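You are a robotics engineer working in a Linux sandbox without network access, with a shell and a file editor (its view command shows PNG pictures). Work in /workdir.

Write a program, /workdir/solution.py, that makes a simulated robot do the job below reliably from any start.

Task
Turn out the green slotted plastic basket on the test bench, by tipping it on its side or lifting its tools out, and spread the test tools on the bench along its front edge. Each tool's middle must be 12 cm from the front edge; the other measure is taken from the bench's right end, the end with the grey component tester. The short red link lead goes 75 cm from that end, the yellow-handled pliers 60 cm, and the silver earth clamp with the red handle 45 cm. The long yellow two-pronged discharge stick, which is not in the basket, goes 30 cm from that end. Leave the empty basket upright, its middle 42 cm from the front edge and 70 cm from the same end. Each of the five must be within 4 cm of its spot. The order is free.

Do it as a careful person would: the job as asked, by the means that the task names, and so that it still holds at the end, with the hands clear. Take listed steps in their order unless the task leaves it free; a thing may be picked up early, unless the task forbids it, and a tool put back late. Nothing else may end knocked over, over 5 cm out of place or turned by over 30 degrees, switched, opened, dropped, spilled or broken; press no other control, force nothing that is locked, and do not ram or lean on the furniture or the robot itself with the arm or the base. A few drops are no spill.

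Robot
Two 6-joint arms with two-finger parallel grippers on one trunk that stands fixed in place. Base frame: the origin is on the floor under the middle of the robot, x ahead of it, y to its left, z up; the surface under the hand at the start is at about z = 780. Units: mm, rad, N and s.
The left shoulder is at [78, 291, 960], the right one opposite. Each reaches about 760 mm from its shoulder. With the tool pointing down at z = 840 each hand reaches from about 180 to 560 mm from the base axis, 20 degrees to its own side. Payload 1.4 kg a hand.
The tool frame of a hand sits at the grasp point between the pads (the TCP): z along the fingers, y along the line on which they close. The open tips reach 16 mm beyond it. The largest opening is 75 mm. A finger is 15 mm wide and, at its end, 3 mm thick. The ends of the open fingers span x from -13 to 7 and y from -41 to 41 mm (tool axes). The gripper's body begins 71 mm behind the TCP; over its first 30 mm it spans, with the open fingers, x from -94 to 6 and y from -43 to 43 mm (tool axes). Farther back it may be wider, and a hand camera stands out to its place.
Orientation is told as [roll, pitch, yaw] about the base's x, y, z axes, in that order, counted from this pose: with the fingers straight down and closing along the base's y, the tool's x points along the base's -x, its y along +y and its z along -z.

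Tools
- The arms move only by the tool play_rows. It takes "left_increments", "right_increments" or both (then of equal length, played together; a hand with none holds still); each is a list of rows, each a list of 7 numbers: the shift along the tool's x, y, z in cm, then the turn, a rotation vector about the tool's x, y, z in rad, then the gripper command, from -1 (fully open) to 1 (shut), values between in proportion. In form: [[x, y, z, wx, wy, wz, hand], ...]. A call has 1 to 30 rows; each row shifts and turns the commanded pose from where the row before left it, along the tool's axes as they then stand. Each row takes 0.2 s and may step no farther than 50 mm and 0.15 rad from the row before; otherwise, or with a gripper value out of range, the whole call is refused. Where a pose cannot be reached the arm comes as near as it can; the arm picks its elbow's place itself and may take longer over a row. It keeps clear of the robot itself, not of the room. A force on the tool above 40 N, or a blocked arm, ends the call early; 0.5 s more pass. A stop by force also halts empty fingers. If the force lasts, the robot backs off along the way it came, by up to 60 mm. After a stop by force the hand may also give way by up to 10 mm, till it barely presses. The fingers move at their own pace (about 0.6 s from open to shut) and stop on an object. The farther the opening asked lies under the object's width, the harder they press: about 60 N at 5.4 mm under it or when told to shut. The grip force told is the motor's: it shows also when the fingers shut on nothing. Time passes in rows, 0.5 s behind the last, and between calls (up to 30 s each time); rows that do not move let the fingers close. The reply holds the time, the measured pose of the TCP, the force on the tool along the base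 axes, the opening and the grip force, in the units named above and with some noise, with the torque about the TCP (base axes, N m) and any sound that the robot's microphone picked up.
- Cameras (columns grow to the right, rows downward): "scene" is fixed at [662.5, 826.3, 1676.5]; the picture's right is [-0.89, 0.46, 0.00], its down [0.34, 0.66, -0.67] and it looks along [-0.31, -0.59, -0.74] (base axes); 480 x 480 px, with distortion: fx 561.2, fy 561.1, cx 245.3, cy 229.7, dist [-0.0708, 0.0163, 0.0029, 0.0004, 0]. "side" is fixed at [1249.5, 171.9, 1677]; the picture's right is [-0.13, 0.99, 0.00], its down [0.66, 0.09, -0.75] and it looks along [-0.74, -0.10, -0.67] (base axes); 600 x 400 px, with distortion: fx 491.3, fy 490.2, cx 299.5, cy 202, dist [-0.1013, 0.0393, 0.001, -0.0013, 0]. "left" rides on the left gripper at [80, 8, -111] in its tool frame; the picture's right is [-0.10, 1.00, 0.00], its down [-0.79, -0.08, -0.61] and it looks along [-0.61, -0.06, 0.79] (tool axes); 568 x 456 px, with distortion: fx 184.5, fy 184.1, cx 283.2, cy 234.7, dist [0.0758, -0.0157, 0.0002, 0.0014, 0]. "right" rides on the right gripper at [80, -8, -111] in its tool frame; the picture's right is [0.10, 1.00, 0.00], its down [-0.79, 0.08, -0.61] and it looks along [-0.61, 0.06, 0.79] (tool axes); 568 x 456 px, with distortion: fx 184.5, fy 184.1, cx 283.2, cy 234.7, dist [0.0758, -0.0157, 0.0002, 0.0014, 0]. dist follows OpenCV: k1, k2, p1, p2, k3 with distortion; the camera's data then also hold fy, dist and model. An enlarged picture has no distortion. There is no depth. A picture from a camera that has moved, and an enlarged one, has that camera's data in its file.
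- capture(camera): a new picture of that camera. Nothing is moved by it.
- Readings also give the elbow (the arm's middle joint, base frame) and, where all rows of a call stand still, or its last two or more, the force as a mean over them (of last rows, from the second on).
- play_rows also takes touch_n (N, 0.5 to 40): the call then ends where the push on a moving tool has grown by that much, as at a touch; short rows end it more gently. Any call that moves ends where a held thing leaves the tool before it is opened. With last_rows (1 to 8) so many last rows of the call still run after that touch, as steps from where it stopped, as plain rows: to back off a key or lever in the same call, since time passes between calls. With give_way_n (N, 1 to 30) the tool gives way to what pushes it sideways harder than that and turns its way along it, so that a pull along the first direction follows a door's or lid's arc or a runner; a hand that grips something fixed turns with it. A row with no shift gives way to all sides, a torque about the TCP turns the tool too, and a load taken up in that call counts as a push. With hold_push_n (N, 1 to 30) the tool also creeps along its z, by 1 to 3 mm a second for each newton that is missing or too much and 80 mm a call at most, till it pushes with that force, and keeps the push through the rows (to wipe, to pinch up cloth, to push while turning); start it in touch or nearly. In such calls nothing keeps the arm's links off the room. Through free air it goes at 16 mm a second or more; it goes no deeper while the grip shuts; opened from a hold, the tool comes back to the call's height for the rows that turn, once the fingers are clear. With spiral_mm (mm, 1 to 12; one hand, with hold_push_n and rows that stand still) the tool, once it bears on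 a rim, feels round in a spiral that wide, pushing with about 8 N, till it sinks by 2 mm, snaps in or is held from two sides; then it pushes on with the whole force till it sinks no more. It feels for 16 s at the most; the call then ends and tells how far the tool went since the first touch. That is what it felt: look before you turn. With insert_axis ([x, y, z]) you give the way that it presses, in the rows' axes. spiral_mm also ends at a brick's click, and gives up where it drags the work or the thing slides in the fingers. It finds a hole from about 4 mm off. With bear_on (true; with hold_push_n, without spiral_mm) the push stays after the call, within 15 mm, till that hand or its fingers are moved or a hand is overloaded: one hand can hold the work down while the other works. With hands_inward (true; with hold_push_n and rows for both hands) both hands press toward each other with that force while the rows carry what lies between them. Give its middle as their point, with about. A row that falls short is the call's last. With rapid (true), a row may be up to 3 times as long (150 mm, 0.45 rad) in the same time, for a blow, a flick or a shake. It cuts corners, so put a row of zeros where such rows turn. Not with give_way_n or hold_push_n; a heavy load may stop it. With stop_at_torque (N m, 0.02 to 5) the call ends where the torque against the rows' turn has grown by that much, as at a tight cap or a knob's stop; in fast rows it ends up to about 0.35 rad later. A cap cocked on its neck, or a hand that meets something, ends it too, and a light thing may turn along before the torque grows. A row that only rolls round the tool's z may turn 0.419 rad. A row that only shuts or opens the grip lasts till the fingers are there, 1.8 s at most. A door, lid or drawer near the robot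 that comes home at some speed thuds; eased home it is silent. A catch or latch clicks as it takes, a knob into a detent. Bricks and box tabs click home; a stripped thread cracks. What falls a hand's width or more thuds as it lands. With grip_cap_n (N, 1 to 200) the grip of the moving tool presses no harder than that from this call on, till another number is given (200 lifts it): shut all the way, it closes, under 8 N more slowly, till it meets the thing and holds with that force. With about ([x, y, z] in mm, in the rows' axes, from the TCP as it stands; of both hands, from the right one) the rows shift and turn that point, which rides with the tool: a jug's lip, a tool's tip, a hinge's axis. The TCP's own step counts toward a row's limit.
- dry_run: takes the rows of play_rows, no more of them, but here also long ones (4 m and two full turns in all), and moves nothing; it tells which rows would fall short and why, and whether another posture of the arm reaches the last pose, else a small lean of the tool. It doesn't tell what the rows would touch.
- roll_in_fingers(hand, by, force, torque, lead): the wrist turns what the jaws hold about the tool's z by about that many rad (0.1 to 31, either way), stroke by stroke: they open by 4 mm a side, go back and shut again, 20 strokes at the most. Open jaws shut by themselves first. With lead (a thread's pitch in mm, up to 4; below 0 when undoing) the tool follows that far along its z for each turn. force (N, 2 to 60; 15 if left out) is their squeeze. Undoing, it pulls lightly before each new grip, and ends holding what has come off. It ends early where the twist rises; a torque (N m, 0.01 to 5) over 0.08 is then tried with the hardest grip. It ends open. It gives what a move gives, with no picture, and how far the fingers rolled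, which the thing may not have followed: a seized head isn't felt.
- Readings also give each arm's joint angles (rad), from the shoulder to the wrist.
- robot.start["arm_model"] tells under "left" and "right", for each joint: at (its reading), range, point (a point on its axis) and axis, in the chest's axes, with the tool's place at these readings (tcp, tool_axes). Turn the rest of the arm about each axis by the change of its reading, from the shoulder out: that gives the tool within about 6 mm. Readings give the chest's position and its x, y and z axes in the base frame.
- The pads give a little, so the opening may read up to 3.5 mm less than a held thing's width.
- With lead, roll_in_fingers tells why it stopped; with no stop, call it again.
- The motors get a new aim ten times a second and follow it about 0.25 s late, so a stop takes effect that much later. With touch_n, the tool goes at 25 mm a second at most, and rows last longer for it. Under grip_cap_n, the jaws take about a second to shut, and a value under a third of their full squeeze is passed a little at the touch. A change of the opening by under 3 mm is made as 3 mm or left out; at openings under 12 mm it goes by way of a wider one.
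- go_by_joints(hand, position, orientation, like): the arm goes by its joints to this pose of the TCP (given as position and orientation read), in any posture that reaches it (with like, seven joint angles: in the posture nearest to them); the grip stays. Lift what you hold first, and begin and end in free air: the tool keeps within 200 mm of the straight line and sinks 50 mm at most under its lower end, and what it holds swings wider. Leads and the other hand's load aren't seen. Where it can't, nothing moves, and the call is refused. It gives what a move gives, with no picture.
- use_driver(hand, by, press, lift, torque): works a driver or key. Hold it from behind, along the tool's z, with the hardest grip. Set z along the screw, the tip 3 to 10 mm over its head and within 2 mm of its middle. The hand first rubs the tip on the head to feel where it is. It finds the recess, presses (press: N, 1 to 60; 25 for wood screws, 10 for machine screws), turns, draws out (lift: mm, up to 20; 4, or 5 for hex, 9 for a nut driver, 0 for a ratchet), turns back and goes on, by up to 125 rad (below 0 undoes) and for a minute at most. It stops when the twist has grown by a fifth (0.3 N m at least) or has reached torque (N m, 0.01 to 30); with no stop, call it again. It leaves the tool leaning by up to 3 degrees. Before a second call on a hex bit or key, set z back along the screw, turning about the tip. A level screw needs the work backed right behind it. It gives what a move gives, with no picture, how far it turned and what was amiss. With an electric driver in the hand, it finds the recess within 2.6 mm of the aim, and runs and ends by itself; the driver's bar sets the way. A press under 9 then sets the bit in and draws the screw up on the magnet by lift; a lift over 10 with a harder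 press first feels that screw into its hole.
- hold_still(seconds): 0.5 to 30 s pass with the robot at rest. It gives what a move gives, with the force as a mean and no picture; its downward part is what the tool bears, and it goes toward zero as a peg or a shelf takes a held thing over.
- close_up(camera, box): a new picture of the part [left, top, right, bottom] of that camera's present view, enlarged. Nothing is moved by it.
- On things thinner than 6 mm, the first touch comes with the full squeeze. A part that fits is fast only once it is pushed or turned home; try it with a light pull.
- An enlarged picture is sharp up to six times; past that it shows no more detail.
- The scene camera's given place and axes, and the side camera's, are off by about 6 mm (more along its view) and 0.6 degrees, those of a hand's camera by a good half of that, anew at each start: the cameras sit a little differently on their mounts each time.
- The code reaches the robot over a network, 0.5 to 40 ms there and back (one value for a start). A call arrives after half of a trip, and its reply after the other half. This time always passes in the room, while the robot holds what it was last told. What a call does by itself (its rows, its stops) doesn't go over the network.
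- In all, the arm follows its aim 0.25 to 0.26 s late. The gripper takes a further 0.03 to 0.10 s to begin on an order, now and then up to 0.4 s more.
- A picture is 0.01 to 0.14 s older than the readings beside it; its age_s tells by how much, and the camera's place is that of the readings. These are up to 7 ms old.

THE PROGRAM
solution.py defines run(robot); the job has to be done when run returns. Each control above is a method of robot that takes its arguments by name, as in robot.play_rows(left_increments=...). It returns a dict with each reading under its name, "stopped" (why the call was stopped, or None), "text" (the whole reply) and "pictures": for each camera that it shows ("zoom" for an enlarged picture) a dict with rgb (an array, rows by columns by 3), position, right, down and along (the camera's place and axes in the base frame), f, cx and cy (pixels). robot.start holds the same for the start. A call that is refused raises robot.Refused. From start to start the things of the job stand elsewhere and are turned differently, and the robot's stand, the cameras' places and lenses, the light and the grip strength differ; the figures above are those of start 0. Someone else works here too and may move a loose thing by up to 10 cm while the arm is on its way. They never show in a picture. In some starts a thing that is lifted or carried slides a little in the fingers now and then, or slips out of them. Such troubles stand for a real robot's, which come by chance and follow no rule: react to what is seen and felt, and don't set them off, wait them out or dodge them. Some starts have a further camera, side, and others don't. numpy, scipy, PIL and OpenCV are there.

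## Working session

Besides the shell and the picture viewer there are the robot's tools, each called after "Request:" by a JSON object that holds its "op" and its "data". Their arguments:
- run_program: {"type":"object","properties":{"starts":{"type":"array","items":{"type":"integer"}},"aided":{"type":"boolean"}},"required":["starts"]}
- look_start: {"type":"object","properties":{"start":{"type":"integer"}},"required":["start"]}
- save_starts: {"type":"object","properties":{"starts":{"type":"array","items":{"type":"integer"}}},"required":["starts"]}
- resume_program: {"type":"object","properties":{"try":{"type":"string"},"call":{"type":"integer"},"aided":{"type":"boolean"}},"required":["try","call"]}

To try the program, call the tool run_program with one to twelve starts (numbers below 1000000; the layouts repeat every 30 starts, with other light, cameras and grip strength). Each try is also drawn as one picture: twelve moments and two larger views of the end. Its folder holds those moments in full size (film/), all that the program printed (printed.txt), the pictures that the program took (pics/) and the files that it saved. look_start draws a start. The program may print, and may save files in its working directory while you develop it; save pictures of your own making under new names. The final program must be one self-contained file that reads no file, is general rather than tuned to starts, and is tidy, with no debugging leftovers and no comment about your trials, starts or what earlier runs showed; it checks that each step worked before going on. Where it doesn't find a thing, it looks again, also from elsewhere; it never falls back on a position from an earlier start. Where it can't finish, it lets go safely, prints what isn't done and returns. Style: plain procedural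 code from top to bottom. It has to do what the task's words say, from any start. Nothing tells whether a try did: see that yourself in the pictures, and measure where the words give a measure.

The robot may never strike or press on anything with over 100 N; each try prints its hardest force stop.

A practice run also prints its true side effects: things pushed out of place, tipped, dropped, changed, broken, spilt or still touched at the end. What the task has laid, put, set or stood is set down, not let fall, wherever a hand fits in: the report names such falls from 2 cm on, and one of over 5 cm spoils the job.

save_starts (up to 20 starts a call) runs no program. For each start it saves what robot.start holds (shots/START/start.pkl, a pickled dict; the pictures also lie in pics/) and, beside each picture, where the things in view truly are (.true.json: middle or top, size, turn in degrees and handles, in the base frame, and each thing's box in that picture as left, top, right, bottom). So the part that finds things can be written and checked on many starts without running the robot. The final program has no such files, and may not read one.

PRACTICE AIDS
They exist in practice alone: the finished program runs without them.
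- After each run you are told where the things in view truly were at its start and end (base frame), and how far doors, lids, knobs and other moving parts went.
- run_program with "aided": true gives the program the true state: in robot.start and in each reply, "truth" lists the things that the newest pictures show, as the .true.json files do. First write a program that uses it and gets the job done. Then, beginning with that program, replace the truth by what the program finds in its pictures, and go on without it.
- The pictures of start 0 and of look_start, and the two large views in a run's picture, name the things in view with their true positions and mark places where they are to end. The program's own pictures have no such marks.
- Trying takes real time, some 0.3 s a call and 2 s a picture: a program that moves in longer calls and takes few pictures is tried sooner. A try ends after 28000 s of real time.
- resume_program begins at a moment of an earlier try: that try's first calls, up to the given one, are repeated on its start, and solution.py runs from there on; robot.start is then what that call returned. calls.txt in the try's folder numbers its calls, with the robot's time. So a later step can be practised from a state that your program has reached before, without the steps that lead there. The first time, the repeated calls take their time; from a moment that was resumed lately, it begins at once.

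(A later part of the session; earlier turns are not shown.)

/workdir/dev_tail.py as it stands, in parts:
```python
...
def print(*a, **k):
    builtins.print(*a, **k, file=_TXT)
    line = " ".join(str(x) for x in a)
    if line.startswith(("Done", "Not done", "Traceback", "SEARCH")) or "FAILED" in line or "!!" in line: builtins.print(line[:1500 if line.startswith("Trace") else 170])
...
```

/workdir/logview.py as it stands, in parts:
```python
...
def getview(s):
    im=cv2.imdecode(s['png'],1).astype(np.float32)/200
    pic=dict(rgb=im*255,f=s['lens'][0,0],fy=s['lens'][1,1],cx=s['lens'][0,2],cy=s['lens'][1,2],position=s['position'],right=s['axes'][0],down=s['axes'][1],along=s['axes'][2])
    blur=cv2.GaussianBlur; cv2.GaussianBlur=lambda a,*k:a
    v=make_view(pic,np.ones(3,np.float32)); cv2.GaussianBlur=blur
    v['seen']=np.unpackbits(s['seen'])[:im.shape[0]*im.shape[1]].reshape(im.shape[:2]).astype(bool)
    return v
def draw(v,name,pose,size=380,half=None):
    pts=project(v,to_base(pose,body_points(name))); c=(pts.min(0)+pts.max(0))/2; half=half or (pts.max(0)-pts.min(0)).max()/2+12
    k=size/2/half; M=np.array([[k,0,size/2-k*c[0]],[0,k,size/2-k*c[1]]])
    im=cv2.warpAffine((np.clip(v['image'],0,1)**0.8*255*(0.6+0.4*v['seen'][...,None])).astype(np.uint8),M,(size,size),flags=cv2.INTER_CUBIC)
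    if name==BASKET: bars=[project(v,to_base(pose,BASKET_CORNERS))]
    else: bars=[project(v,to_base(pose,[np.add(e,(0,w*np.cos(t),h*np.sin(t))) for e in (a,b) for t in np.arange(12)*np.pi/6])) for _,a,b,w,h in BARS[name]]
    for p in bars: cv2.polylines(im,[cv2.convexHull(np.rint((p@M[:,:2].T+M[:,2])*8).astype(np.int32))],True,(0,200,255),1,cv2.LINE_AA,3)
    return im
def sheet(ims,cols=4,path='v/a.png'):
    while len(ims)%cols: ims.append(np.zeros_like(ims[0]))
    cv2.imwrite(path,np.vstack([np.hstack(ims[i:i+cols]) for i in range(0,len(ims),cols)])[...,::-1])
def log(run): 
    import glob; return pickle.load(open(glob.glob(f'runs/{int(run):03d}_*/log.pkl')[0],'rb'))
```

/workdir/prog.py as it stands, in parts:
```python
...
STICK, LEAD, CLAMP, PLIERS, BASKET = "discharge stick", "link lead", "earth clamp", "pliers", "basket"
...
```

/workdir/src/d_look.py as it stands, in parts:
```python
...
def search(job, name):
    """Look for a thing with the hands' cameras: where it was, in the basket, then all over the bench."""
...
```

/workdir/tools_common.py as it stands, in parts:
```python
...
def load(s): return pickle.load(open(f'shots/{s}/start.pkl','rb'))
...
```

View /workdir/runs/006_start14/film.png

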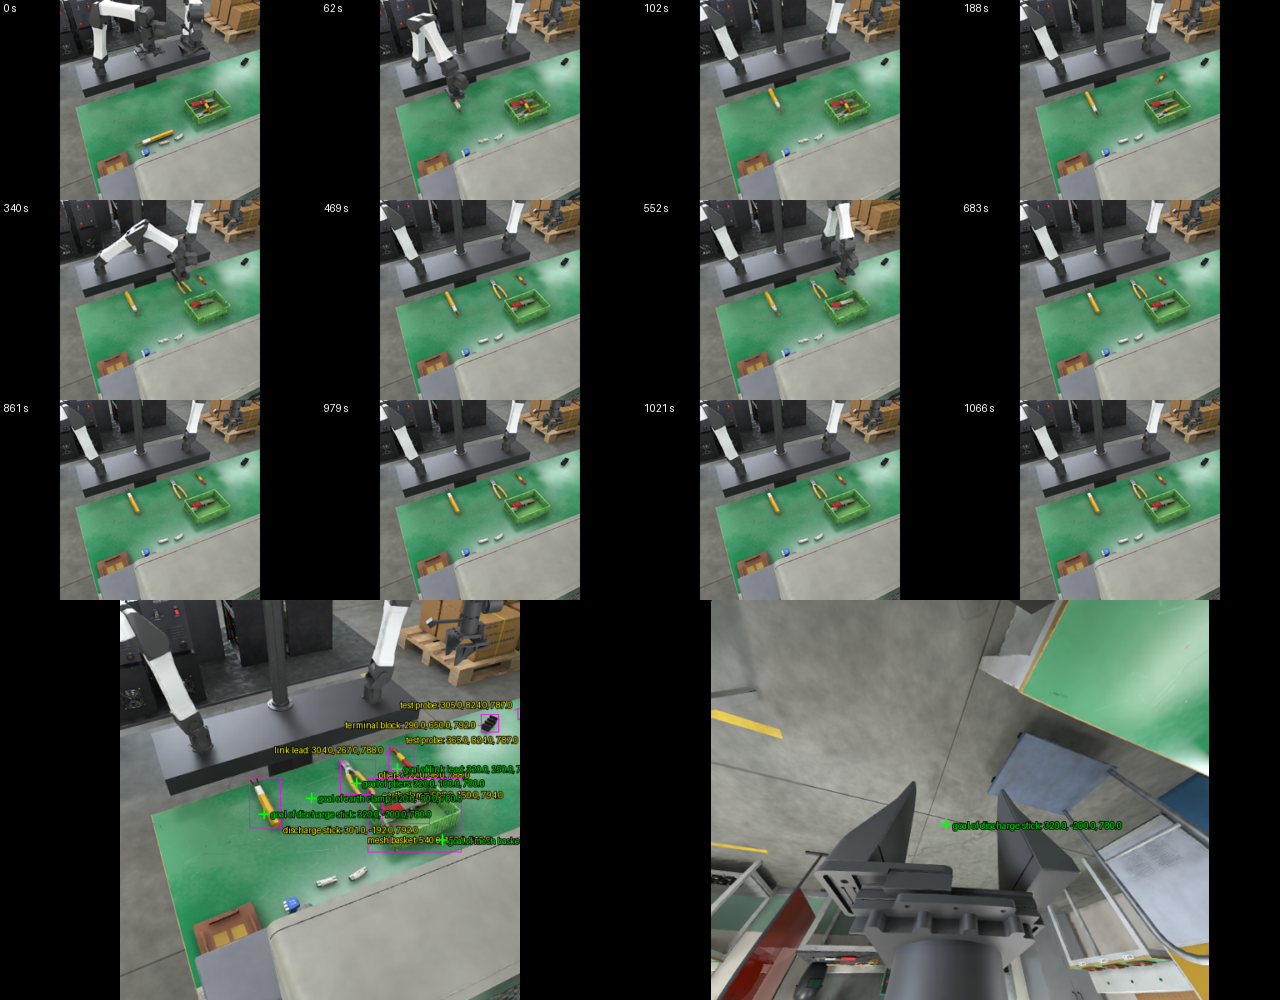

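```bash
cd /workdir && awk '/go#16[0-9] /||/#17[0-9] /||/go#15[89]/' runs/006_start14/log.txt | cut -c1-150; echo ...; awk '/#30[0-9] /||/#31[0-9] /||/#32[0-9] /||/#34[4-9] /||/#35[01] /||/#36[0-2] /||/#65[3-8] /' runs/006_start14/log.txt | cut -c1-150; grep -n "plan earth\|plan basket" runs/006_start14/log.txt | cut -c1-220 | head -8;  grep "survey" runs/006_start14/log.txt | sed 's/\[.*\]//' | cut -c1-150
```

```text
     go#158 left (300 267 821 | 117 9 0) lag [1.6 1.9 0.7] F [-0.4, 1.0, 1.4] open 54.0
     go#159 left (302 266 808 | 117 9 0) lag [1.4 2.5 0.5] F [-2.8, 0.0, 2.4] open 54.0
     go#160 left (304 263 799 | 117 8 -0) lag [2.1 1.2 1.3] F [-0.1, 1.8, 1.9] open 54.0
     go#161 left (304 263 796 | 117 8 -0) lag [2.4 0.9 2.7] F [-1.4, 2.4, 4.5] open 54.0
     go#162 left (304 263 796 | 117 8 -0) lag [2.4 1.  7.6] F [-2.6, 2.0, 13.1] open 54.0
     go#163 left (304 263 795 | 117 9 0) lag [ 2.5  1.2 12.4] F [-6.1, 4.0, 21.7] open 54.0
     go#164 left (304 263 796 | 117 9 0) lag [2.3 1.1 1.3] F [1.3, 3.1, 1.3] open 53.8
     go#165 left (304 263 795 | 118 9 0) lag [2.3 0.9 0.9] F [0.2, 1.6, 1.2] open 15.4
     go#166 left (303 264 821 | 117 9 -2) lag [0. 0. 0.] F [0.7, -0.6, -1.8] open 0.0
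     go#167 left (303 264 821 | 116 9 -2) lag [ 0.  -0.3  0. ] F [0.8, -1.4, 0.2] open 38.1
     go#168 left (299 266 917 | 117 9 -1) lag [-2.5 -0.6 -3.1] F [-1.0, -1.3, -3.1] open 38.1
     go#169 left (131 559 990 | 75 -0 -0) lag [ 0.7 -1.   0.2] F [0.4, -3.0, -1.2] open 75.0
    find#170 basket full ('(536 174 780 | -90 0 0)', array([-0.  , -0.  , -0.01])) true ([543.0, 150.0, 810.0], -90.0, 0)
    find#171 basket zoom ('(544 154 780 | 90 0 0)', array([-0.02, -0.  , -0.02])) true ([543.0, 150.0, 810.0], -90.0, 0)
    find#171 discharge stick full ('(299 -183 792 | -0 0 0)', 0.74) true ([327.0, -202.0, 792.0], -1.0, 0)
    find#172 discharge stick zoom ('(305 -183 792 | 359 0 0)', 0.73) true ([327.0, -202.0, 792.0], -1.0, 0)
    find#172 link lead full ('(284 307 788 | 299 0 0)', 0.65) true ([303.0, 270.0, 788.0], -62.0, 0)
    find#173 link lead zoom ('(285 306 788 | 298 0 0)', 0.76) true ([303.0, 270.0, 788.0], -62.0, 0)
survey #173 t=217 ['basket', 'discharge stick', 'link lead'] clutter 386 {'discharge stick': 1, 'link lead': 43, 'earth clamp': 9999, 'pliers': 9999, 
     go#174 left (286 305 921 | 118 0 -0) lag [ 0.5 -1.5  1.2] F [1.7, 1.3, 1.5] open 75.0
    find#175 link lead near ('(298 262 788 | 299 0 0)', 0.81) true ([303.0, 270.0, 788.0], -62.0, 0)
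     go#176 left (294 265 919 | 119 0 0) lag [0. 0. 0.] F [-3.4, 0.9, -2.8] open 75.0
    find#177 link lead near ('(296 264 788 | 299 0 0)', 0.74) true ([303.0, 270.0, 788.0], -62.0, 0)
     go#178 left (290 287 866 | 118 17 -1) lag [5.3 1.4 2.6] F [-0.8, -0.9, 1.7] open 54.0
     go#179 left (287 282 843 | 119 17 0) lag [4.9 3.  1.9] F [0.1, 1.3, 1.4] open 54.0
...
     go#300 left (272 95 796 | -0 -0 -0) lag [4.  1.1 1.5] F [1.3, -0.4, 1.4] open 23.5
  lower#300 to 771 touched True (272 95 796 | -0 -0 -0)
     go#301 left (274 90 797 | 0 -0 -1) lag [ 5.4 -3.9  2.3] F [0.6, -1.8, 1.6] open 43.4
  deliver#301 pliers OK
     go#302 left (272 94 916 | -0 0 -0) lag [ 3.7 -0.7 -4.5] F [-0.4, 0.7, -2.3] open 43.7
     go#303 left (131 558 988 | 75 0 0) lag [ 1.2 -1.7 -2.3] F [-0.2, -1.2, -3.3] open 74.5
    find#304 basket full ('(536 174 780 | -90 0 0)', array([-0.  , -0.  , -0.01])) true ([543.0, 150.0, 810.0], -90.0, 0)
    find#305 basket zoom ('(544 154 780 | 90 0 0)', array([-0.02, -0.  , -0.02])) true ([543.0, 150.0, 810.0], -90.0, 0)
    find#305 discharge stick full ('(305 -184 792 | -0 0 0)', 0.74) true ([327.0, -202.0, 792.0], -1.0, 0)
    find#306 discharge stick zoom ('(305 -183 792 | -1 0 0)', 0.75) true ([327.0, -202.0, 792.0], -1.0, 0)
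    find#306 link lead full ('(290 297 788 | 179 0 0)', 0.69) true ([306.0, 267.0, 788.0], 179.0, 0)
    find#307 link lead zoom ('(293 297 788 | 179 0 0)', 0.78) true ([306.0, 267.0, 788.0], 179.0, 0)
    find#307 pliers full ('(306 113 788 | 178 0 0)', 0.83) true ([322.0, 96.0, 788.0], 178.0, 1)
    find#308 pliers zoom ('(306 114 788 | 178 0 0)', 0.78) true ([322.0, 96.0, 788.0], 178.0, 1)
survey #308 t=392 ['basket', 'discharge stick', 'link lead', 'pliers'] clutter 383 {'discharge stick': 1, 'link lead': 31, 'earth clamp': 9999, 'plier
     go#309 left (548 153 926 | 90 1 -5) lag [ 4.1 -0.7  5.5] F [-4.6, 1.5, -0.3] open 74.5
    find#310 basket near ('(546 149 780 | -89 0 0)', array([ 0.02, -0.07,  2.66])) true ([543.0, 150.0, 810.0], -90.0, 0)
    find#310 earth clamp near ('(505 148 794 | 272 0 0)', 0.75) true ([503.0, 150.0, 794.0], -90.0, 0)
     go#311 left (525 122 894 | 92 3 2) lag [6.4 1.5 7.9] F [-3.5, 0.2, 0.2] open 42.6
     go#312 left (516 121 867 | 92 2 5) lag [7.2 2.3 8. ] F [-7.3, 3.3, 0.8] open 42.6
    find#313 earth clamp near ('(501 147 794 | 273 0 0)', 0.49) true ([503.0, 150.0, 794.0], -90.0, 0)
     go#314 left (509 120 853 | 93 1 8) lag [6.6 1.8 6.3] F [-10.9, 3.5, -1.0] open 24.6
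     go#315 left (506 121 842 | 94 1 10) lag [4.6 2.3 4.1] F [-12.7, 3.8, -1.3] open 24.6
     go#316 left (509 120 842 | 94 1 10) lag [5.5 1.8 4.1] F [-3.3, 1.3, 0.5] open 42.6
     go#317 left (506 120 827 | 93 1 10) lag [5.8 2.  1.9] F [-0.4, -0.8, 0.4] open 42.6
     go#318 left (506 120 818 | 94 1 10) lag [7.8 2.3 0.7] F [2.7, 0.0, 1.4] open 42.6
     go#319 left (506 119 816 | 94 1 9) lag [7.8 1.7 1.4] F [5.0, -1.5, 0.0] open 42.6
  lower#319 to 815 touched False (506 119 816 | 94 1 9)
     go#320 left (504 119 816 | 93 1 10) lag [6.  1.3 1.8] F [6.1, -1.4, 0.3] open 23.5
  take#320 earth clamp OK opening 23.5 at (504 119 816 | 93 1 10) wanted (503 120 815 | 453 1 10)
     go#321 left (509 121 866 | 93 1 9) lag [0. 0. 0.] F [2.9, -0.6, -3.5] open 23.5
     go#322 left (510 121 864 | 93 1 9) lag [ 0.2 -0.1  2.7] F [7.1, -1.3, -1.6] open 23.5
     go#323 left (509 121 859 | 93 1 9) lag [-0.1 -0.1  3.4] F [7.6, -2.1, -1.9] open 23.5
     go#324 left (509 121 854 | 94 1 9) lag [-0.6 -0.2  3.7] F [8.0, -2.4, -3.0] open 23.5
     go#325 left (510 121 852 | 94 1 9) lag [0.5 0.3 6. ] F [4.6, 0.1, -0.9] open 23.5
     go#326 left (510 121 847 | 94 1 9) lag [0.6 0.  6.4] F [3.2, -0.5, -2.5] open 23.5
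     go#327 left (511 121 846 | 94 1 8) lag [2.1 0.3 9.7] F [6.2, -2.1, -1.0] open 23.5
     go#328 left (512 120 842 | 93 1 8) lag [ 2.8 -0.5 11.7] F [1.2, -0.7, -2.3] open 23.5
     go#329 left (512 120 840 | 94 1 8) lag [ 3.2 -0.6 13.7] F [0.8, 0.1, -1.1] open 23.5
    find#344 pliers zoom ('(307 114 788 | 178 0 0)', 0.8) true ([322.0, 96.0, 788.0], 178.0, 1)
survey #344 t=435 ['basket', 'discharge stick', 'link lead', 'pliers'] clutter 389 {'discharge stick': 1, 'link lead': 31, 'earth clamp': 9999, 'plier
     go#345 left (542 154 941 | 92 2 -4) lag [ 0.7  0.4 20.8] F [-3.8, 1.8, -0.8] open 75.0
    find#346 basket near ('(543 149 780 | -89 0 0)', array([ 0.02, -0.07,  2.04])) true ([540.0, 150.0, 810.0], -90.0, 0)
    find#346 earth clamp near ('(509 148 794 | 274 0 0)', 0.74) true ([507.0, 150.0, 794.0], -88.0, 0)
     go#348 left (545 151 931 | -86 -6 11) lag [ 2.   1.7 11.1] F [5.1, -2.6, 1.8] open 75.0
    find#349 basket near ('(542 156 780 | -89 0 0)', array([-0.01, -0.06,  4.42])) true ([540.0, 150.0, 810.0], -90.0, 0)
    find#349 earth clamp near ('(509 153 794 | 273 0 0)', 0.83) true ([507.0, 150.0, 794.0], -88.0, 0)
     go#350 left (524 135 906 | -88 -12 2) lag [ 2.3 -1.7 21.9] F [-10.1, 3.3, -1.4] open 51.0
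     go#351 left (519 135 874 | -87 -11 -3) lag [ 3.1 -0.1 21.7] F [-8.8, 2.4, -1.5] open 51.0
  take#351 earth clamp FAILED opening 51.0 at (519 135 874 | -87 -11 -3) wanted (511 126 813 | 274 -8 -9)
    find#360 basket near ('(543 149 780 | -89 0 0)', array([ 0.02, -0.07,  2.24])) true ([540.0, 150.0, 810.0], -90.0, 0)
    find#360 earth clamp near ('(509 148 794 | 274 0 0)', 0.77) true ([507.0, 150.0, 794.0], -88.0, 0)
     go#361 left (527 124 908 | 94 3 1) lag [ 2.7  1.8 21.3] F [-12.6, 3.9, -2.8] open 43.1
     go#362 left (523 122 877 | 94 2 5) lag [ 4.7  2.  21.7] F [-7.3, 2.7, -1.4] open 43.1
  take#362 earth clamp FAILED opening 43.1 at (523 122 877 | 94 2 5) wanted (512 121 816 | 454 1 10)
    find#653 link lead zoom ('(291 297 788 | 179 0 0)', 0.76) true ([304.0, 267.0, 788.0], 179.0, 0)
    find#653 pliers full ('(309 113 788 | 178 0 0)', 0.82) true ([322.0, 96.0, 788.0], 178.0, 1)
    find#654 pliers zoom ('(307 114 788 | 177 0 0)', 0.79) true ([322.0, 96.0, 788.0], 178.0, 1)
survey #654 t=895 ['basket', 'discharge stick', 'link lead', 'pliers'] clutter 387 {'discharge stick': 16, 'link lead': 31, 'earth clamp': 9999, 'plie
     go#655 left (540 153 940 | 0 -17 -5) lag [-1.4 -0.9 20. ] F [-4.6, 2.1, -1.4] open 75.0
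    find#656 basket near ('(542 151 780 | -89 0 0)', array([-0.  , -0.07,  5.3 ])) true ([540.0, 150.0, 810.0], -90.0, 0)
    find#656 earth clamp near ('(507 149 794 | 273 0 0)', 0.79) true ([507.0, 150.0, 794.0], -88.0, 0)
     go#657 left (522 242 908 | 1 -15 -1) lag [ 0.8 -5.6 15.3] F [10.5, -0.8, 1.8] open 42.0
     go#658 left (526 248 880 | 1 -13 0) lag [ 0.6 -6.2 18.9] F [-7.2, 0.3, -0.1] open 42.0
  take#658 basket FAILED opening 42.0 at (526 248 880 | 1 -13 0) wanted (538 249 822 | 361 -13 0)
414:  plan earth clamp ('left', 'grasp', '(504 125 818 | 451 -9 6)', 'open', np.float64(43.0), 'cost 8.6 total 8.6', 'thing', '(303 -33 791 | 180 0 0)', 'release', '(273 -33 815 | 360 -9 0)') 0.4s
418:  plan earth clamp ('left', 'grasp', '(507 120 818 | 452 0 6)', 'open', np.float64(43.0), 'cost 8.8 total 8.8', 'thing', '(303 -33 791 | 180 0 0)', 'release', '(275 -33 815 | 360 0 0)') 0.4s
463:  plan earth clamp ('left', 'grasp', '(507 126 815 | 452 0 6)', 'open', np.float64(43.0), 'cost 6.9 total 6.9', 'thing', '(303 -33 791 | 180 0 0)', 'release', '(275 -33 815 | 360 0 0)') 0.5s
467:  plan earth clamp ('left', 'grasp', '(511 120 818 | 274 0 0)', 'open', np.float64(43.0), 'cost 6.7 total 6.7', 'thing', '(303 -33 791 | 0 0 0)', 'release', '(331 -33 815 | 0 0 0)') 0.4s
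471:  plan earth clamp ('left', 'grasp', '(511 126 818 | 273 -9 -6)', 'open', np.float64(51.0), 'cost 5.5 total 5.5', 'thing', '(303 -33 791 | 0 0 0)', 'release', '(329 -33 815 | 0 -9 0)') 0.4s
486:  plan earth clamp ('left', 'grasp', '(509 123 818 | 452 0 6)', 'open', np.float64(43.0), 'cost 5.9 total 5.9', 'thing', '(303 -33 791 | 180 0 0)', 'release', '(275 -33 815 | 360 0 0)') 0.5s
490:  plan earth clamp ('left', 'grasp', '(512 121 818 | 454 0 6)', 'open', np.float64(43.0), 'cost 5.8 total 5.8', 'thing', '(303 -33 791 | 180 0 0)', 'release', '(275 -33 815 | 360 0 0)') 0.4s
721:  plan earth clamp ('left', 'grasp', '(509 126 818 | 452 0 6)', 'open', np.float64(43.0), 'cost 5.9 total 5.9', 'thing', '(303 -33 791 | 180 0 0)', 'release', '(275 -33 815 | 360 0 0)') 0.4s
survey #19 t=24  clutter 372 {'discharge stick': 289, 'link lead': 9999, 'earth clamp': 9999, 'pliers': 9999, 'basket': 83}
survey #48 t=68  clutter 382 {'discharge stick': 31, 'link lead': 9999, 'earth clamp': 9999, 'pliers': 9999, 'basket': 83}
survey #80 t=102  clutter 390 {'discharge stick': 29, 'link lead': 9999, 'earth clamp': 9999, 'pliers': 9999, 'basket': 83}
survey #116 t=141  clutter 386 {'discharge stick': 1, 'link lead': 9999, 'earth clamp': 9999, 'pliers': 9999, 'basket': 83}
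survey #148 t=188  clutter 379 {'discharge stick': 1, 'link lead': 42, 'earth clamp': 9999, 'pliers': 9999, 'basket': 83}
survey #173 t=217  clutter 386 {'discharge stick': 1, 'link lead': 43, 'earth clamp': 9999, 'pliers': 9999, 'basket': 83}
survey #204 t=259  clutter 387 {'discharge stick': 3, 'link lead': 31, 'earth clamp': 9999, 'pliers': 9999, 'basket': 83}
survey #237 t=304  clutter 383 {'discharge stick': 2, 'link lead': 31, 'earth clamp': 9999, 'pliers': 22, 'basket': 83}
survey #274 t=352  clutter 382 {'discharge stick': 2, 'link lead': 31, 'earth clamp': 9999, 'pliers': 44, 'basket': 83}
survey #308 t=392  clutter 383 {'discharge stick': 1, 'link lead': 31, 'earth clamp': 9999, 'pliers': 6, 'basket': 83}
survey #344 t=435  clutter 389 {'discharge stick': 1, 'link lead': 31, 'earth clamp': 9999, 'pliers': 6, 'basket': 85}
survey #358 t=469  clutter 385 {'discharge stick': 7, 'link lead': 31, 'earth clamp': 9999, 'pliers': 7, 'basket': 85}
survey #369 t=490  clutter 384 {'discharge stick': 1, 'link lead': 31, 'earth clamp': 9999, 'pliers': 6, 'basket': 85}
survey #399 t=523  clutter 382 {'discharge stick': 3, 'link lead': 31, 'earth clamp': 9999, 'pliers': 7, 'basket': 85}
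survey #429 t=556  clutter 442 {'discharge stick': 72, 'link lead': 31, 'earth clamp': 9999, 'pliers': 8, 'basket': 85}
survey #468 t=609  clutter 385 {'discharge stick': 23, 'link lead': 31, 'earth clamp': 9999, 'pliers': 7, 'basket': 85}
survey #499 t=650  clutter 385 {'discharge stick': 16, 'link lead': 31, 'earth clamp': 9999, 'pliers': 5, 'basket': 85}
survey #529 t=683  clutter 387 {'discharge stick': 15, 'link lead': 31, 'earth clamp': 9999, 'pliers': 6, 'basket': 85}
survey #543 t=718  clutter 387 {'discharge stick': 16, 'link lead': 31, 'earth clamp': 9999, 'pliers': 5, 'basket': 85}
survey #554 t=739  clutter 380 {'discharge stick': 16, 'link lead': 31, 'earth clamp': 9999, 'pliers': 7, 'basket': 85}
survey #565 t=760  clutter 388 {'discharge stick': 16, 'link lead': 31, 'earth clamp': 9999, 'pliers': 5, 'basket': 85}
survey #596 t=793  clutter 383 {'discharge stick': 16, 'link lead': 30, 'earth clamp': 9999, 'pliers': 6, 'basket': 85}
survey #626 t=826  clutter 388 {'discharge stick': 16, 'link lead': 31, 'earth clamp': 9999, 'pliers': 5, 'basket': 85}
survey #640 t=861  clutter 385 {'discharge stick': 16, 'link lead': 31, 'earth clamp': 9999, 'pliers': 5, 'basket': 85}
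survey #654 t=895  clutter 387 {'discharge stick': 16, 'link lead': 31, 'earth clamp': 9999, 'pliers': 6, 'basket': 85}
survey #665 t=916  clutter 383 {'discharge stick': 16, 'link lead': 32, 'earth clamp': 9999, 'pliers': 5, 'basket': 85}
survey #676 t=937  clutter 387 {'discharge stick': 16, 'link lead': 32, 'earth clamp': 9999, 'pliers': 6, 'basket': 85}
survey #687 t=958  clutter 392 {'discharge stick': 16, 'link lead': 32, 'earth clamp': 9999, 'pliers': 8, 'basket': 85}
survey #698 t=979  clutter 384 {'discharge stick': 16, 'link lead': 32, 'earth clamp': 9999, 'pliers': 5, 'basket': 85}
survey #709 t=1000  clutter 385 {'discharge stick': 15, 'link lead': 32, 'earth clamp': 9999, 'pliers': 8, 'basket': 85}
survey #720 t=1021  clutter 383 {'discharge stick': 16, 'link lead': 32, 'earth clamp': 9999, 'pliers': 7, 'basket': 85}
survey #731 t=1042  clutter 384 {'discharge stick': 16, 'link lead': 31, 'earth clamp': 9999, 'pliers': 5, 'basket': 85}
survey #742 t=1062  clutter 387 {'discharge stick': 16, 'link lead': 32, 'earth clamp': 9999, 'pliers': 8, 'basket': 85}
```

```bash
cd /workdir && grep "!!" runs/006_start*/log.txt | cut -c1-600; cat > t12.py <<'EOF'
from logview import *
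import glob
L=pickle.load(open('runs/006_start14/log.pkl','rb'))
ims=[]
for e in L:
    if e[0]=='basket' and e[1] in (3,4,6):
        v=getview(e[5]); im=draw(v,BASKET,e[3][0]); ims.append(im)
        v2=dict(v,image=np.dstack([v['basket']]*3).astype(np.float32)); ims.append(draw(v2,BASKET,e[3][0]))
    if e[0]=='tool' and e[1] in (17,82) and e[2]==STICK:
        v=getview(e[8]); ims.append(draw(v,STICK,e[6][0],half=170))
sheet(ims)
EOF
python3 t12.py
```

```text
runs/006_start14/log.txt:   !! call 166 stopped in row 4 (left hand): the held thing left the tool; the commanded pose is now the measured one ['stopped in row 4 (left hand): the held thing left the tool; the commanded pose is now the measured one']
runs/006_start14/log.txt:   !! call 176 None ['left hand out of reach, approached as far as the arm can: row 2 (row 2: joint 6 at its end (1 is at the shoulder); short by 4.0 mm and 0.0 rad)']
runs/006_start14/log.txt:   !! call 321 None ['left hand out of reach, approached as far as the arm can: row 7 (row 7: joint 4 at its end (1 is at the shoulder); short by 14.0 mm and 0.0 rad)']
runs/006_start3/log.txt:   !! call 118 stopped in row 4 (left hand): the held thing left the tool; the commanded pose is now the measured one ['stopped in row 4 (left hand): the held thing left the tool; the commanded pose is now the measured one']
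```

View /workdir/v/a.png

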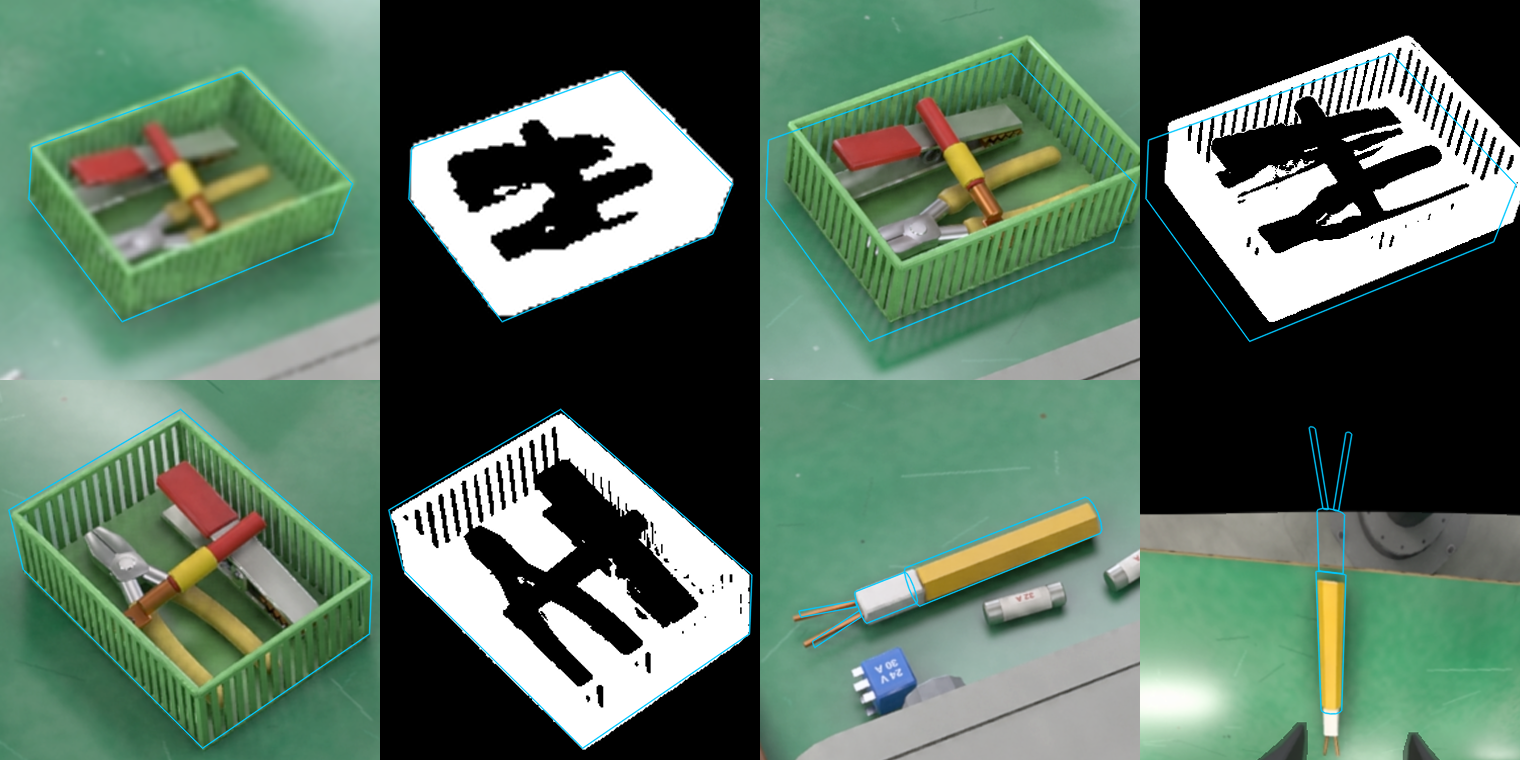

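```bash
cd /workdir && cat > show.py <<'EOF'
import sys,re,glob
run,st=sys.argv[1].split(':'); rng=[tuple(map(int,a.split('-'))) for a in sys.argv[2:] if a[0].isdigit()]
nogo='-g' in sys.argv
n=0
for l in open(f'runs/{int(run):03d}_start{st}/log.txt'):
    m=re.search(r'#(\d+)|call (\d+)',l)
    if m: n=int(m.group(1) or m.group(2))
    if any(a<=n<=b for a,b in rng):
        if nogo and ' go#' in l: continue
        l=re.sub(r"np\.float64|array|['\[\],]|\.0(?=[,\]])|discharge |earth |link ","",l.strip()); l=re.sub(r' +',' ',l)
        print(l[:190])
EOF
python3 show.py 6:3 14-29 -g; echo; python3 show.py 6:3 110-215 -g | grep -v "basket full\|basket zoom\|stick full\|stick zoom"; echo; python3 show.py 6:11 20-26 175-200
```

```text
find#15 basket full ((478 148 780 | -89 0 0) (0. 0. 0.)) true (481 150 810 -90 0)
find#16 basket zoom ((476 150 780 | -90 0 0) (0. 0. 0.02)) true (481 150 810 -90 0)
find#16 stick full ((416 -83 792 | 258 0 0) 0.67) true (417 -87 792 -102 0)
find#17 stick zoom ((418 -83 792 | 257 0 0) 0.33) true (417 -87 792 -102 0)
find#17 stick full ((416 -83 792 | 258 0 0) 0.67) true (417 -87 792 -102 0)
find#18 stick zoom ((418 -84 792 | 257 0 0) 0.32) true (417 -87 792 -102 0)
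find#19 stick full ((413 -85 792 | 258 0 0) 0.64) true (417 -87 792 -102 0)
find#20 stick zoom ((415 -83 792 | 257 0 0) 0.33) true (417 -87 792 -102 0)
find#20 stick full ((413 -85 792 | 258 0 0) 0.64) true (417 -87 792 -102 0)
find#21 stick zoom ((415 -83 792 | 257 0 0) 0.33) true (417 -87 792 -102 0)
survey #21 t=25 basket clutter 534 {stick: 195 lead: 9999 clamp: 9999 pliers: 9999 basket: 106}
find#23 stick near ((416 -81 792 | 255 0 0) 0.81) true (417 -87 792 -102 0)
SEARCH stick True
plan stick (right grasp (419 -72 796 | 435 0 0) open (62.0) cost 2.5 total 3.3 thing (278 -200 792 | 180 0 0) release (288 -200 796 | 360 0 0)) 0.7s
find#26 stick near ((416 -83 792 | 255 0 0) 0.8) true (417 -87 792 -102 0)
plan stick (right grasp (419 -73 796 | 435 0 0) open (62.0) cost 1.7 total 2.5 thing (278 -200 792 | 180 0 0) release (288 -200 796 | 360 0 0)) 0.6s
find#29 stick near ((473 -90 792 | 257 0 0) 0.33) true (481 -82 792 -99 0)
take#29 stick FAILED opening 62.1 at (419 -74 847 | 76 -0 0) wanted (419 -73 796 | 435 0 0)

lower#114 to 787 touched True (502 110 808 | 93 12 -5)
take#115 pliers OK opening 29.8 at (502 110 808 | 93 12 -5) wanted (502 110 801 | 453 12 -5)
way z 888 888 888 888 888 888 888 888 887 887 887 887 887 887 887 887 887 887 886 886 886 886 876 876 876 876 876 875 0.3s
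!! call 118 stopped in row 4 (left hand): the held thing left the tool; the commanded pose is now the measured one stopped in row 4 (left hand): the held thing left the tool; the commanded p
lower#122 to 771 touched True (221 103 833 | -1 10 -1)
deliver#123 pliers OK
find#131 lead full ((275 251 788 | 238 0 0) 0.67) true (275 254 788 -123 0)
find#132 lead zoom ((276 251 788 | 237 0 0) 0.79) true (275 254 788 -123 0)
find#132 pliers full ((281 123 788 | 65 0 0) 0.25) true (269 80 829 -166 34)
find#132 pliers full ((281 123 788 | 65 0 0) 0.25) true (269 80 829 -166 34)
find#132 pliers full ((309 82 788 | 16 0 0) 0.23) true (269 80 829 -166 34)
find#132 pliers full ((306 88 788 | 22 0 0) 0.25) true (269 80 829 -166 34)
survey #132 t=211 basket stick lead clutter 578 {stick: 7 lead: 6 clamp: 9999 pliers: 6 basket: 243}
find#134 pliers near ((262 57 814 | 196 20 0) 0.32) true (269 80 829 -166 34)
find#136 basket near ((361 75 780 | 85 0 0) ( 0.07 -0.02 1.2 )) true (367 73 810 -99 0)
find#136 pliers near ((259 63 812 | 195 19 0) 0.29) true (269 80 829 -166 34)
find#138 pliers near None true (269 80 829 -166 34)
find#140 pliers near None true (269 80 829 -166 34)
find#143 pliers near None true (269 80 829 -166 34)
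find#145 pliers near ((639 -406 788 | 351 0 0) -0.03) true (269 80 829 -166 34)
find#147 pliers near ((204 -247 811 | 225 6 0) -0.27) true (269 80 829 -166 34)
find#149 pliers near ((176 -302 806 | 253 14 0) 0.12) true (269 80 829 -166 34)
find#152 basket near ((361 76 780 | 85 0 0) ( 0.06 -0.05 0.68)) true (367 73 810 -99 0)
find#152 pliers near ((262 66 813 | 196 20 0) 0.33) true (269 80 829 -166 34)
find#154 pliers near ((231 212 800 | 245 10 0) -0.53) true (269 80 829 -166 34)
find#156 pliers near None true (269 80 829 -166 34)
SEARCH pliers False
plan clamp (left grasp (320 51 818 | 265 0 -6) open (43.0) cost 9.1 total 11.3 thing (270 -58 791 | 345 0 0) release (297 -65 815 | 345 0 0)) 2.1s
find#159 basket near ((362 73 780 | 84 0 0) ( 0.05 -0.04 2.53)) true (367 73 810 -99 0)
find#159 clamp near ((318 77 794 | 263 0 0) 0.44) true (324 81 794 -100 0)
find#166 lead full ((275 251 788 | 237 0 0) 0.69) true (275 254 788 -123 0)
find#167 lead zoom ((276 251 788 | 237 0 0) 0.79) true (275 254 788 -123 0)
find#167 pliers full ((281 123 788 | 65 0 0) 0.26) true (269 80 829 -166 34)
find#167 pliers full ((309 90 788 | 23 0 0) 0.27) true (269 80 829 -166 34)
find#167 clamp full ((302 219 791 | 69 0 -90) -0.25) true (324 81 794 -100 0)
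find#167 clamp full ((283 230 791 | 48 0 -90) -0.19) true (324 81 794 -100 0)
survey #167 t=284 basket stick lead clutter 615 {stick: 6 lead: 6 clamp: 9999 pliers: 9999 basket: 243}
find#169 basket near ((360 73 780 | 84 0 0) ( 0.07 -0.02 1.15)) true (367 73 810 -99 0)
find#169 pliers near ((253 56 791 | 190 0 0) 0.08) true (269 80 829 -166 34)
find#171 pliers near None true (269 80 829 -166 34)
find#173 pliers near None true (269 80 829 -166 34)
find#176 pliers near None true (269 80 829 -166 34)
find#178 pliers near ((648 -420 788 | 353 0 0) 0.02) true (269 80 829 -166 34)
find#180 pliers near ((289 -215 812 | 46 0 0) -0.24) true (269 80 829 -166 34)
find#182 pliers near ((178 -303 806 | 254 14 0) 0.13) true (269 80 829 -166 34)
find#185 basket near ((363 77 780 | 85 0 0) ( 0.06 -0.05 0.3 )) true (367 73 810 -99 0)
find#185 pliers near ((265 63 791 | 190 0 0) 0.16) true (269 80 829 -166 34)
find#187 pliers near ((297 258 805 | 63 0 0) -0.51) true (269 80 829 -166 34)
find#189 pliers near None true (269 80 829 -166 34)
SEARCH pliers False
find#191 basket near ((360 74 780 | 84 0 0) ( 0.07 -0.01 1.33)) true (367 73 810 -99 0)
find#191 clamp near ((309 76 794 | 254 0 -90) 0.31) true (324 81 794 -100 0)
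find#193 clamp near ((308 -24 791 | 77 0 0) 0.52) true (324 81 794 -100 0)
SEARCH clamp True
plan clamp (left grasp (305 -36 796 | 257 9 0) open (63.0) cost 2.8 total 8.3 thing (262 -50 791 | 120 0 0) release (269 -61 796 | 300 9 0)) 1.2s
find#196 clamp near ((306 78 791 | 263 0 0) 0.47) true (324 81 794 -100 0)
find#203 lead full ((275 251 788 | 237 0 0) 0.68) true (275 254 788 -123 0)
find#204 lead zoom ((276 251 788 | 237 0 0) 0.8) true (275 254 788 -123 0)
find#204 pliers full ((281 123 788 | 65 0 0) 0.27) true (269 80 829 -166 34)
find#204 pliers full ((306 90 788 | 24 0 0) 0.27) true (269 80 829 -166 34)
find#204 clamp full ((302 219 791 | 69 0 -90) -0.25) true (324 81 794 -100 0)
find#204 clamp full ((283 230 791 | 48 0 -90) -0.19) true (324 81 794 -100 0)
survey #204 t=363 basket stick lead clutter 611 {stick: 9 lead: 6 clamp: 9999 pliers: 9999 basket: 243}
find#206 basket near ((361 73 780 | 84 0 0) ( 0.07 -0.01 0.96)) true (367 73 810 -99 0)
find#206 pliers near ((254 56 791 | 186 0 0) 0.1) true (269 80 829 -166 34)
find#208 pliers near None true (269 80 829 -166 34)
find#210 pliers near None true (269 80 829 -166 34)
find#213 pliers near None true (269 80 829 -166 34)
find#215 pliers near ((637 -408 788 | 350 0 0) 0.01) true (269 80 829 -166 34)

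go#20 left (626 200 913 | 54 -14 -23) lag 1.4 2.3 -7. F 8 -0.7 0.8 open 74.9
find#21 stick near ((670 248 792 | 50 0 0) 0.76) true (659 251 792 53 0)
plan stick (left grasp (644 219 795 | 50 -26 -11) open (62.0) cost 7.8 total 10.1 thing (318 -204 792 | 300 0 0) release (299 -171 795 | 300 -26 0)) 0.2s
go#22 left (671 248 926 | 57 -22 -31) lag 1. -0.1 6. F -8.2 -1 -0.6 open 74.9
find#23 stick near ((619 195 792 | 231 0 0) 0.75) true (659 251 792 53 0)
plan stick (left grasp (638 219 795 | 411 -34 -6) open (50.0) cost 8.9 total 9.1 thing (318 -204 792 | 165 0 0) release (348 -212 795 | 345 -34 0)) 0.3s
go#24 left (607 192 861 | 51 -34 -6) lag 0.8 0.2 7.1 F -9.5 2.4 -0.1 open 50.2
go#25 left (612 197 834 | 51 -34 -5) lag -2. -2.3 4.1 F -7.2 2.2 0.8 open 50.2
find#26 stick near ((682 271 792 | 51 0 0) 0.62) true (659 251 792 53 0)
take#26 stick FAILED opening 50.2 at (612 197 834 | 51 -34 -5) wanted (638 219 795 | 411 -34 -6)
go#175 left (623 211 828 | 50 -26 -12) lag -1. -1.9 3.8 F -12.7 1.9 -0.7 open 61.9
go#176 left (626 217 820 | 50 -26 -11) lag -2. -0.3 3.2 F -14.1 1.3 -0.4 open 61.9
go#177 left (630 216 820 | 51 -26 -12) lag 0.4 -0.2 4.8 F -8.6 1.1 0.2 open 61.9
go#178 left (632 217 807 | 50 -26 -11) lag -1. -1.2 4.6 F -10.1 1.7 -0.7 open 61.9
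go#179 left (634 218 806 | 49 -25 -11) lag -4.9 -3.6 12.4 F -12.5 0.3 2.6 open 61.9
go#180 left (634 218 806 | 49 -25 -11) lag -4.8 -3.5 17.1 F -11.1 -0.3 4.4 open 61.9
go#181 left (639 220 813 | 50 -25 -12) lag -0.1 -1.3 8. F -8.4 1.6 -0.3 open 61.9
lower#181 to 781 touched True (639 220 813 | 50 -25 -12)
take#181 stick FAILED opening 61.9 at (639 220 813 | 50 -25 -12) wanted (640 221 795 | 50 -26 -11)
go#182 left (626 218 908 | 51 -27 -15) lag -0.6 2.7 -11.6 F -9 1.4 -3 open 61.9
go#183 left (132 562 990 | 75 -0 -0) lag 1.9 2.3 0.4 F 1.6 3.9 1.6 open 74.9
find#184 basket full ((508 274 780 | 88 0 0) (0. 0. 0.01)) true (498 278 810 -91 0)
find#185 basket zoom ((500 276 780 | 88 0 0) (0. 0.01 0.03)) true (498 278 810 -91 0)
find#185 stick full ((667 238 792 | 51 0 0) 0.67) true (659 251 792 53 0)
find#186 stick zoom ((666 243 792 | 52 0 0) 0.48) true (659 251 792 53 0)
find#186 lead full ((329 242 788 | 362 0 0) 0.65) true (326 244 788 3 0)
find#187 lead zoom ((333 243 788 | 2 0 0) 0.7) true (326 244 788 3 0)
find#187 pliers full ((333 103 788 | 183 0 0) 0.83) true (327 113 788 -176 1)
find#188 pliers zoom ((334 104 788 | 183 0 0) 0.83) true (327 113 788 -176 1)
find#188 clamp full ((329 -47 791 | 182 0 0) 0.76) true (327 -45 791 -177 0)
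find#189 clamp zoom ((331 -46 791 | 182 0 0) 0.88) true (327 -45 791 -177 0)
survey #189 t=288 basket stick lead pliers clamp clutter 623 {stick: 567 lead: 9 clamp: 13 pliers: 14 basket: 148}
plan stick (left grasp (642 214 795 | 52 -26 -11) open (62.0) cost 7.8 total 10.0 thing (318 -204 792 | 240 0 0) release (337 -171 795 | 240 -26 0)) 0.3s
go#190 left (667 246 924 | 57 -20 -29) lag 0.2 3.2 3.8 F -8.4 0.2 -1.3 open 74.9
find#191 stick near ((665 249 792 | 50 0 0) 0.76) true (659 251 792 53 0)
plan stick (left grasp (640 220 795 | 50 -26 -11) open (62.0) cost 8.2 total 10.4 thing (318 -204 792 | 240 0 0) release (337 -171 795 | 240 -26 0)) 0.2s
go#192 left (610 208 855 | 50 -25 -11) lag 0.6 2. -4. F 13.1 -2.5 -0.3 open 61.9
go#193 left (618 208 852 | 51 -26 -12) lag 0.6 0.8 7.3 F -2.3 0.9 1 open 61.9
find#194 stick near ((664 247 792 | 50 0 0) 0.71) true (659 251 792 53 0)
go#195 left (620 209 829 | 50 -26 -12) lag -0.5 -1. 5.7 F -14.5 3.3 -0.5 open 61.9
go#196 left (624 214 818 | 50 -26 -11) lag -2.5 0.4 3.2 F -9.5 0.7 -0.6 open 61.9
go#197 left (630 213 821 | 50 -26 -12) lag 0.9 0.4 5.3 F 2.3 -0.7 1.3 open 61.9
go#198 left (632 216 808 | 50 -26 -12) lag 0.5 0. 5.6 F -14.5 2.5 0.5 open 61.9
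go#199 left (632 216 806 | 50 -25 -11) lag -3.7 -1.9 13.1 F -14.8 1.4 3.2 open 61.9
go#200 left (632 216 806 | 50 -25 -11) lag -3.7 -1.9 17.8 F -6.3 -0.6 5.9 open 61.9
```

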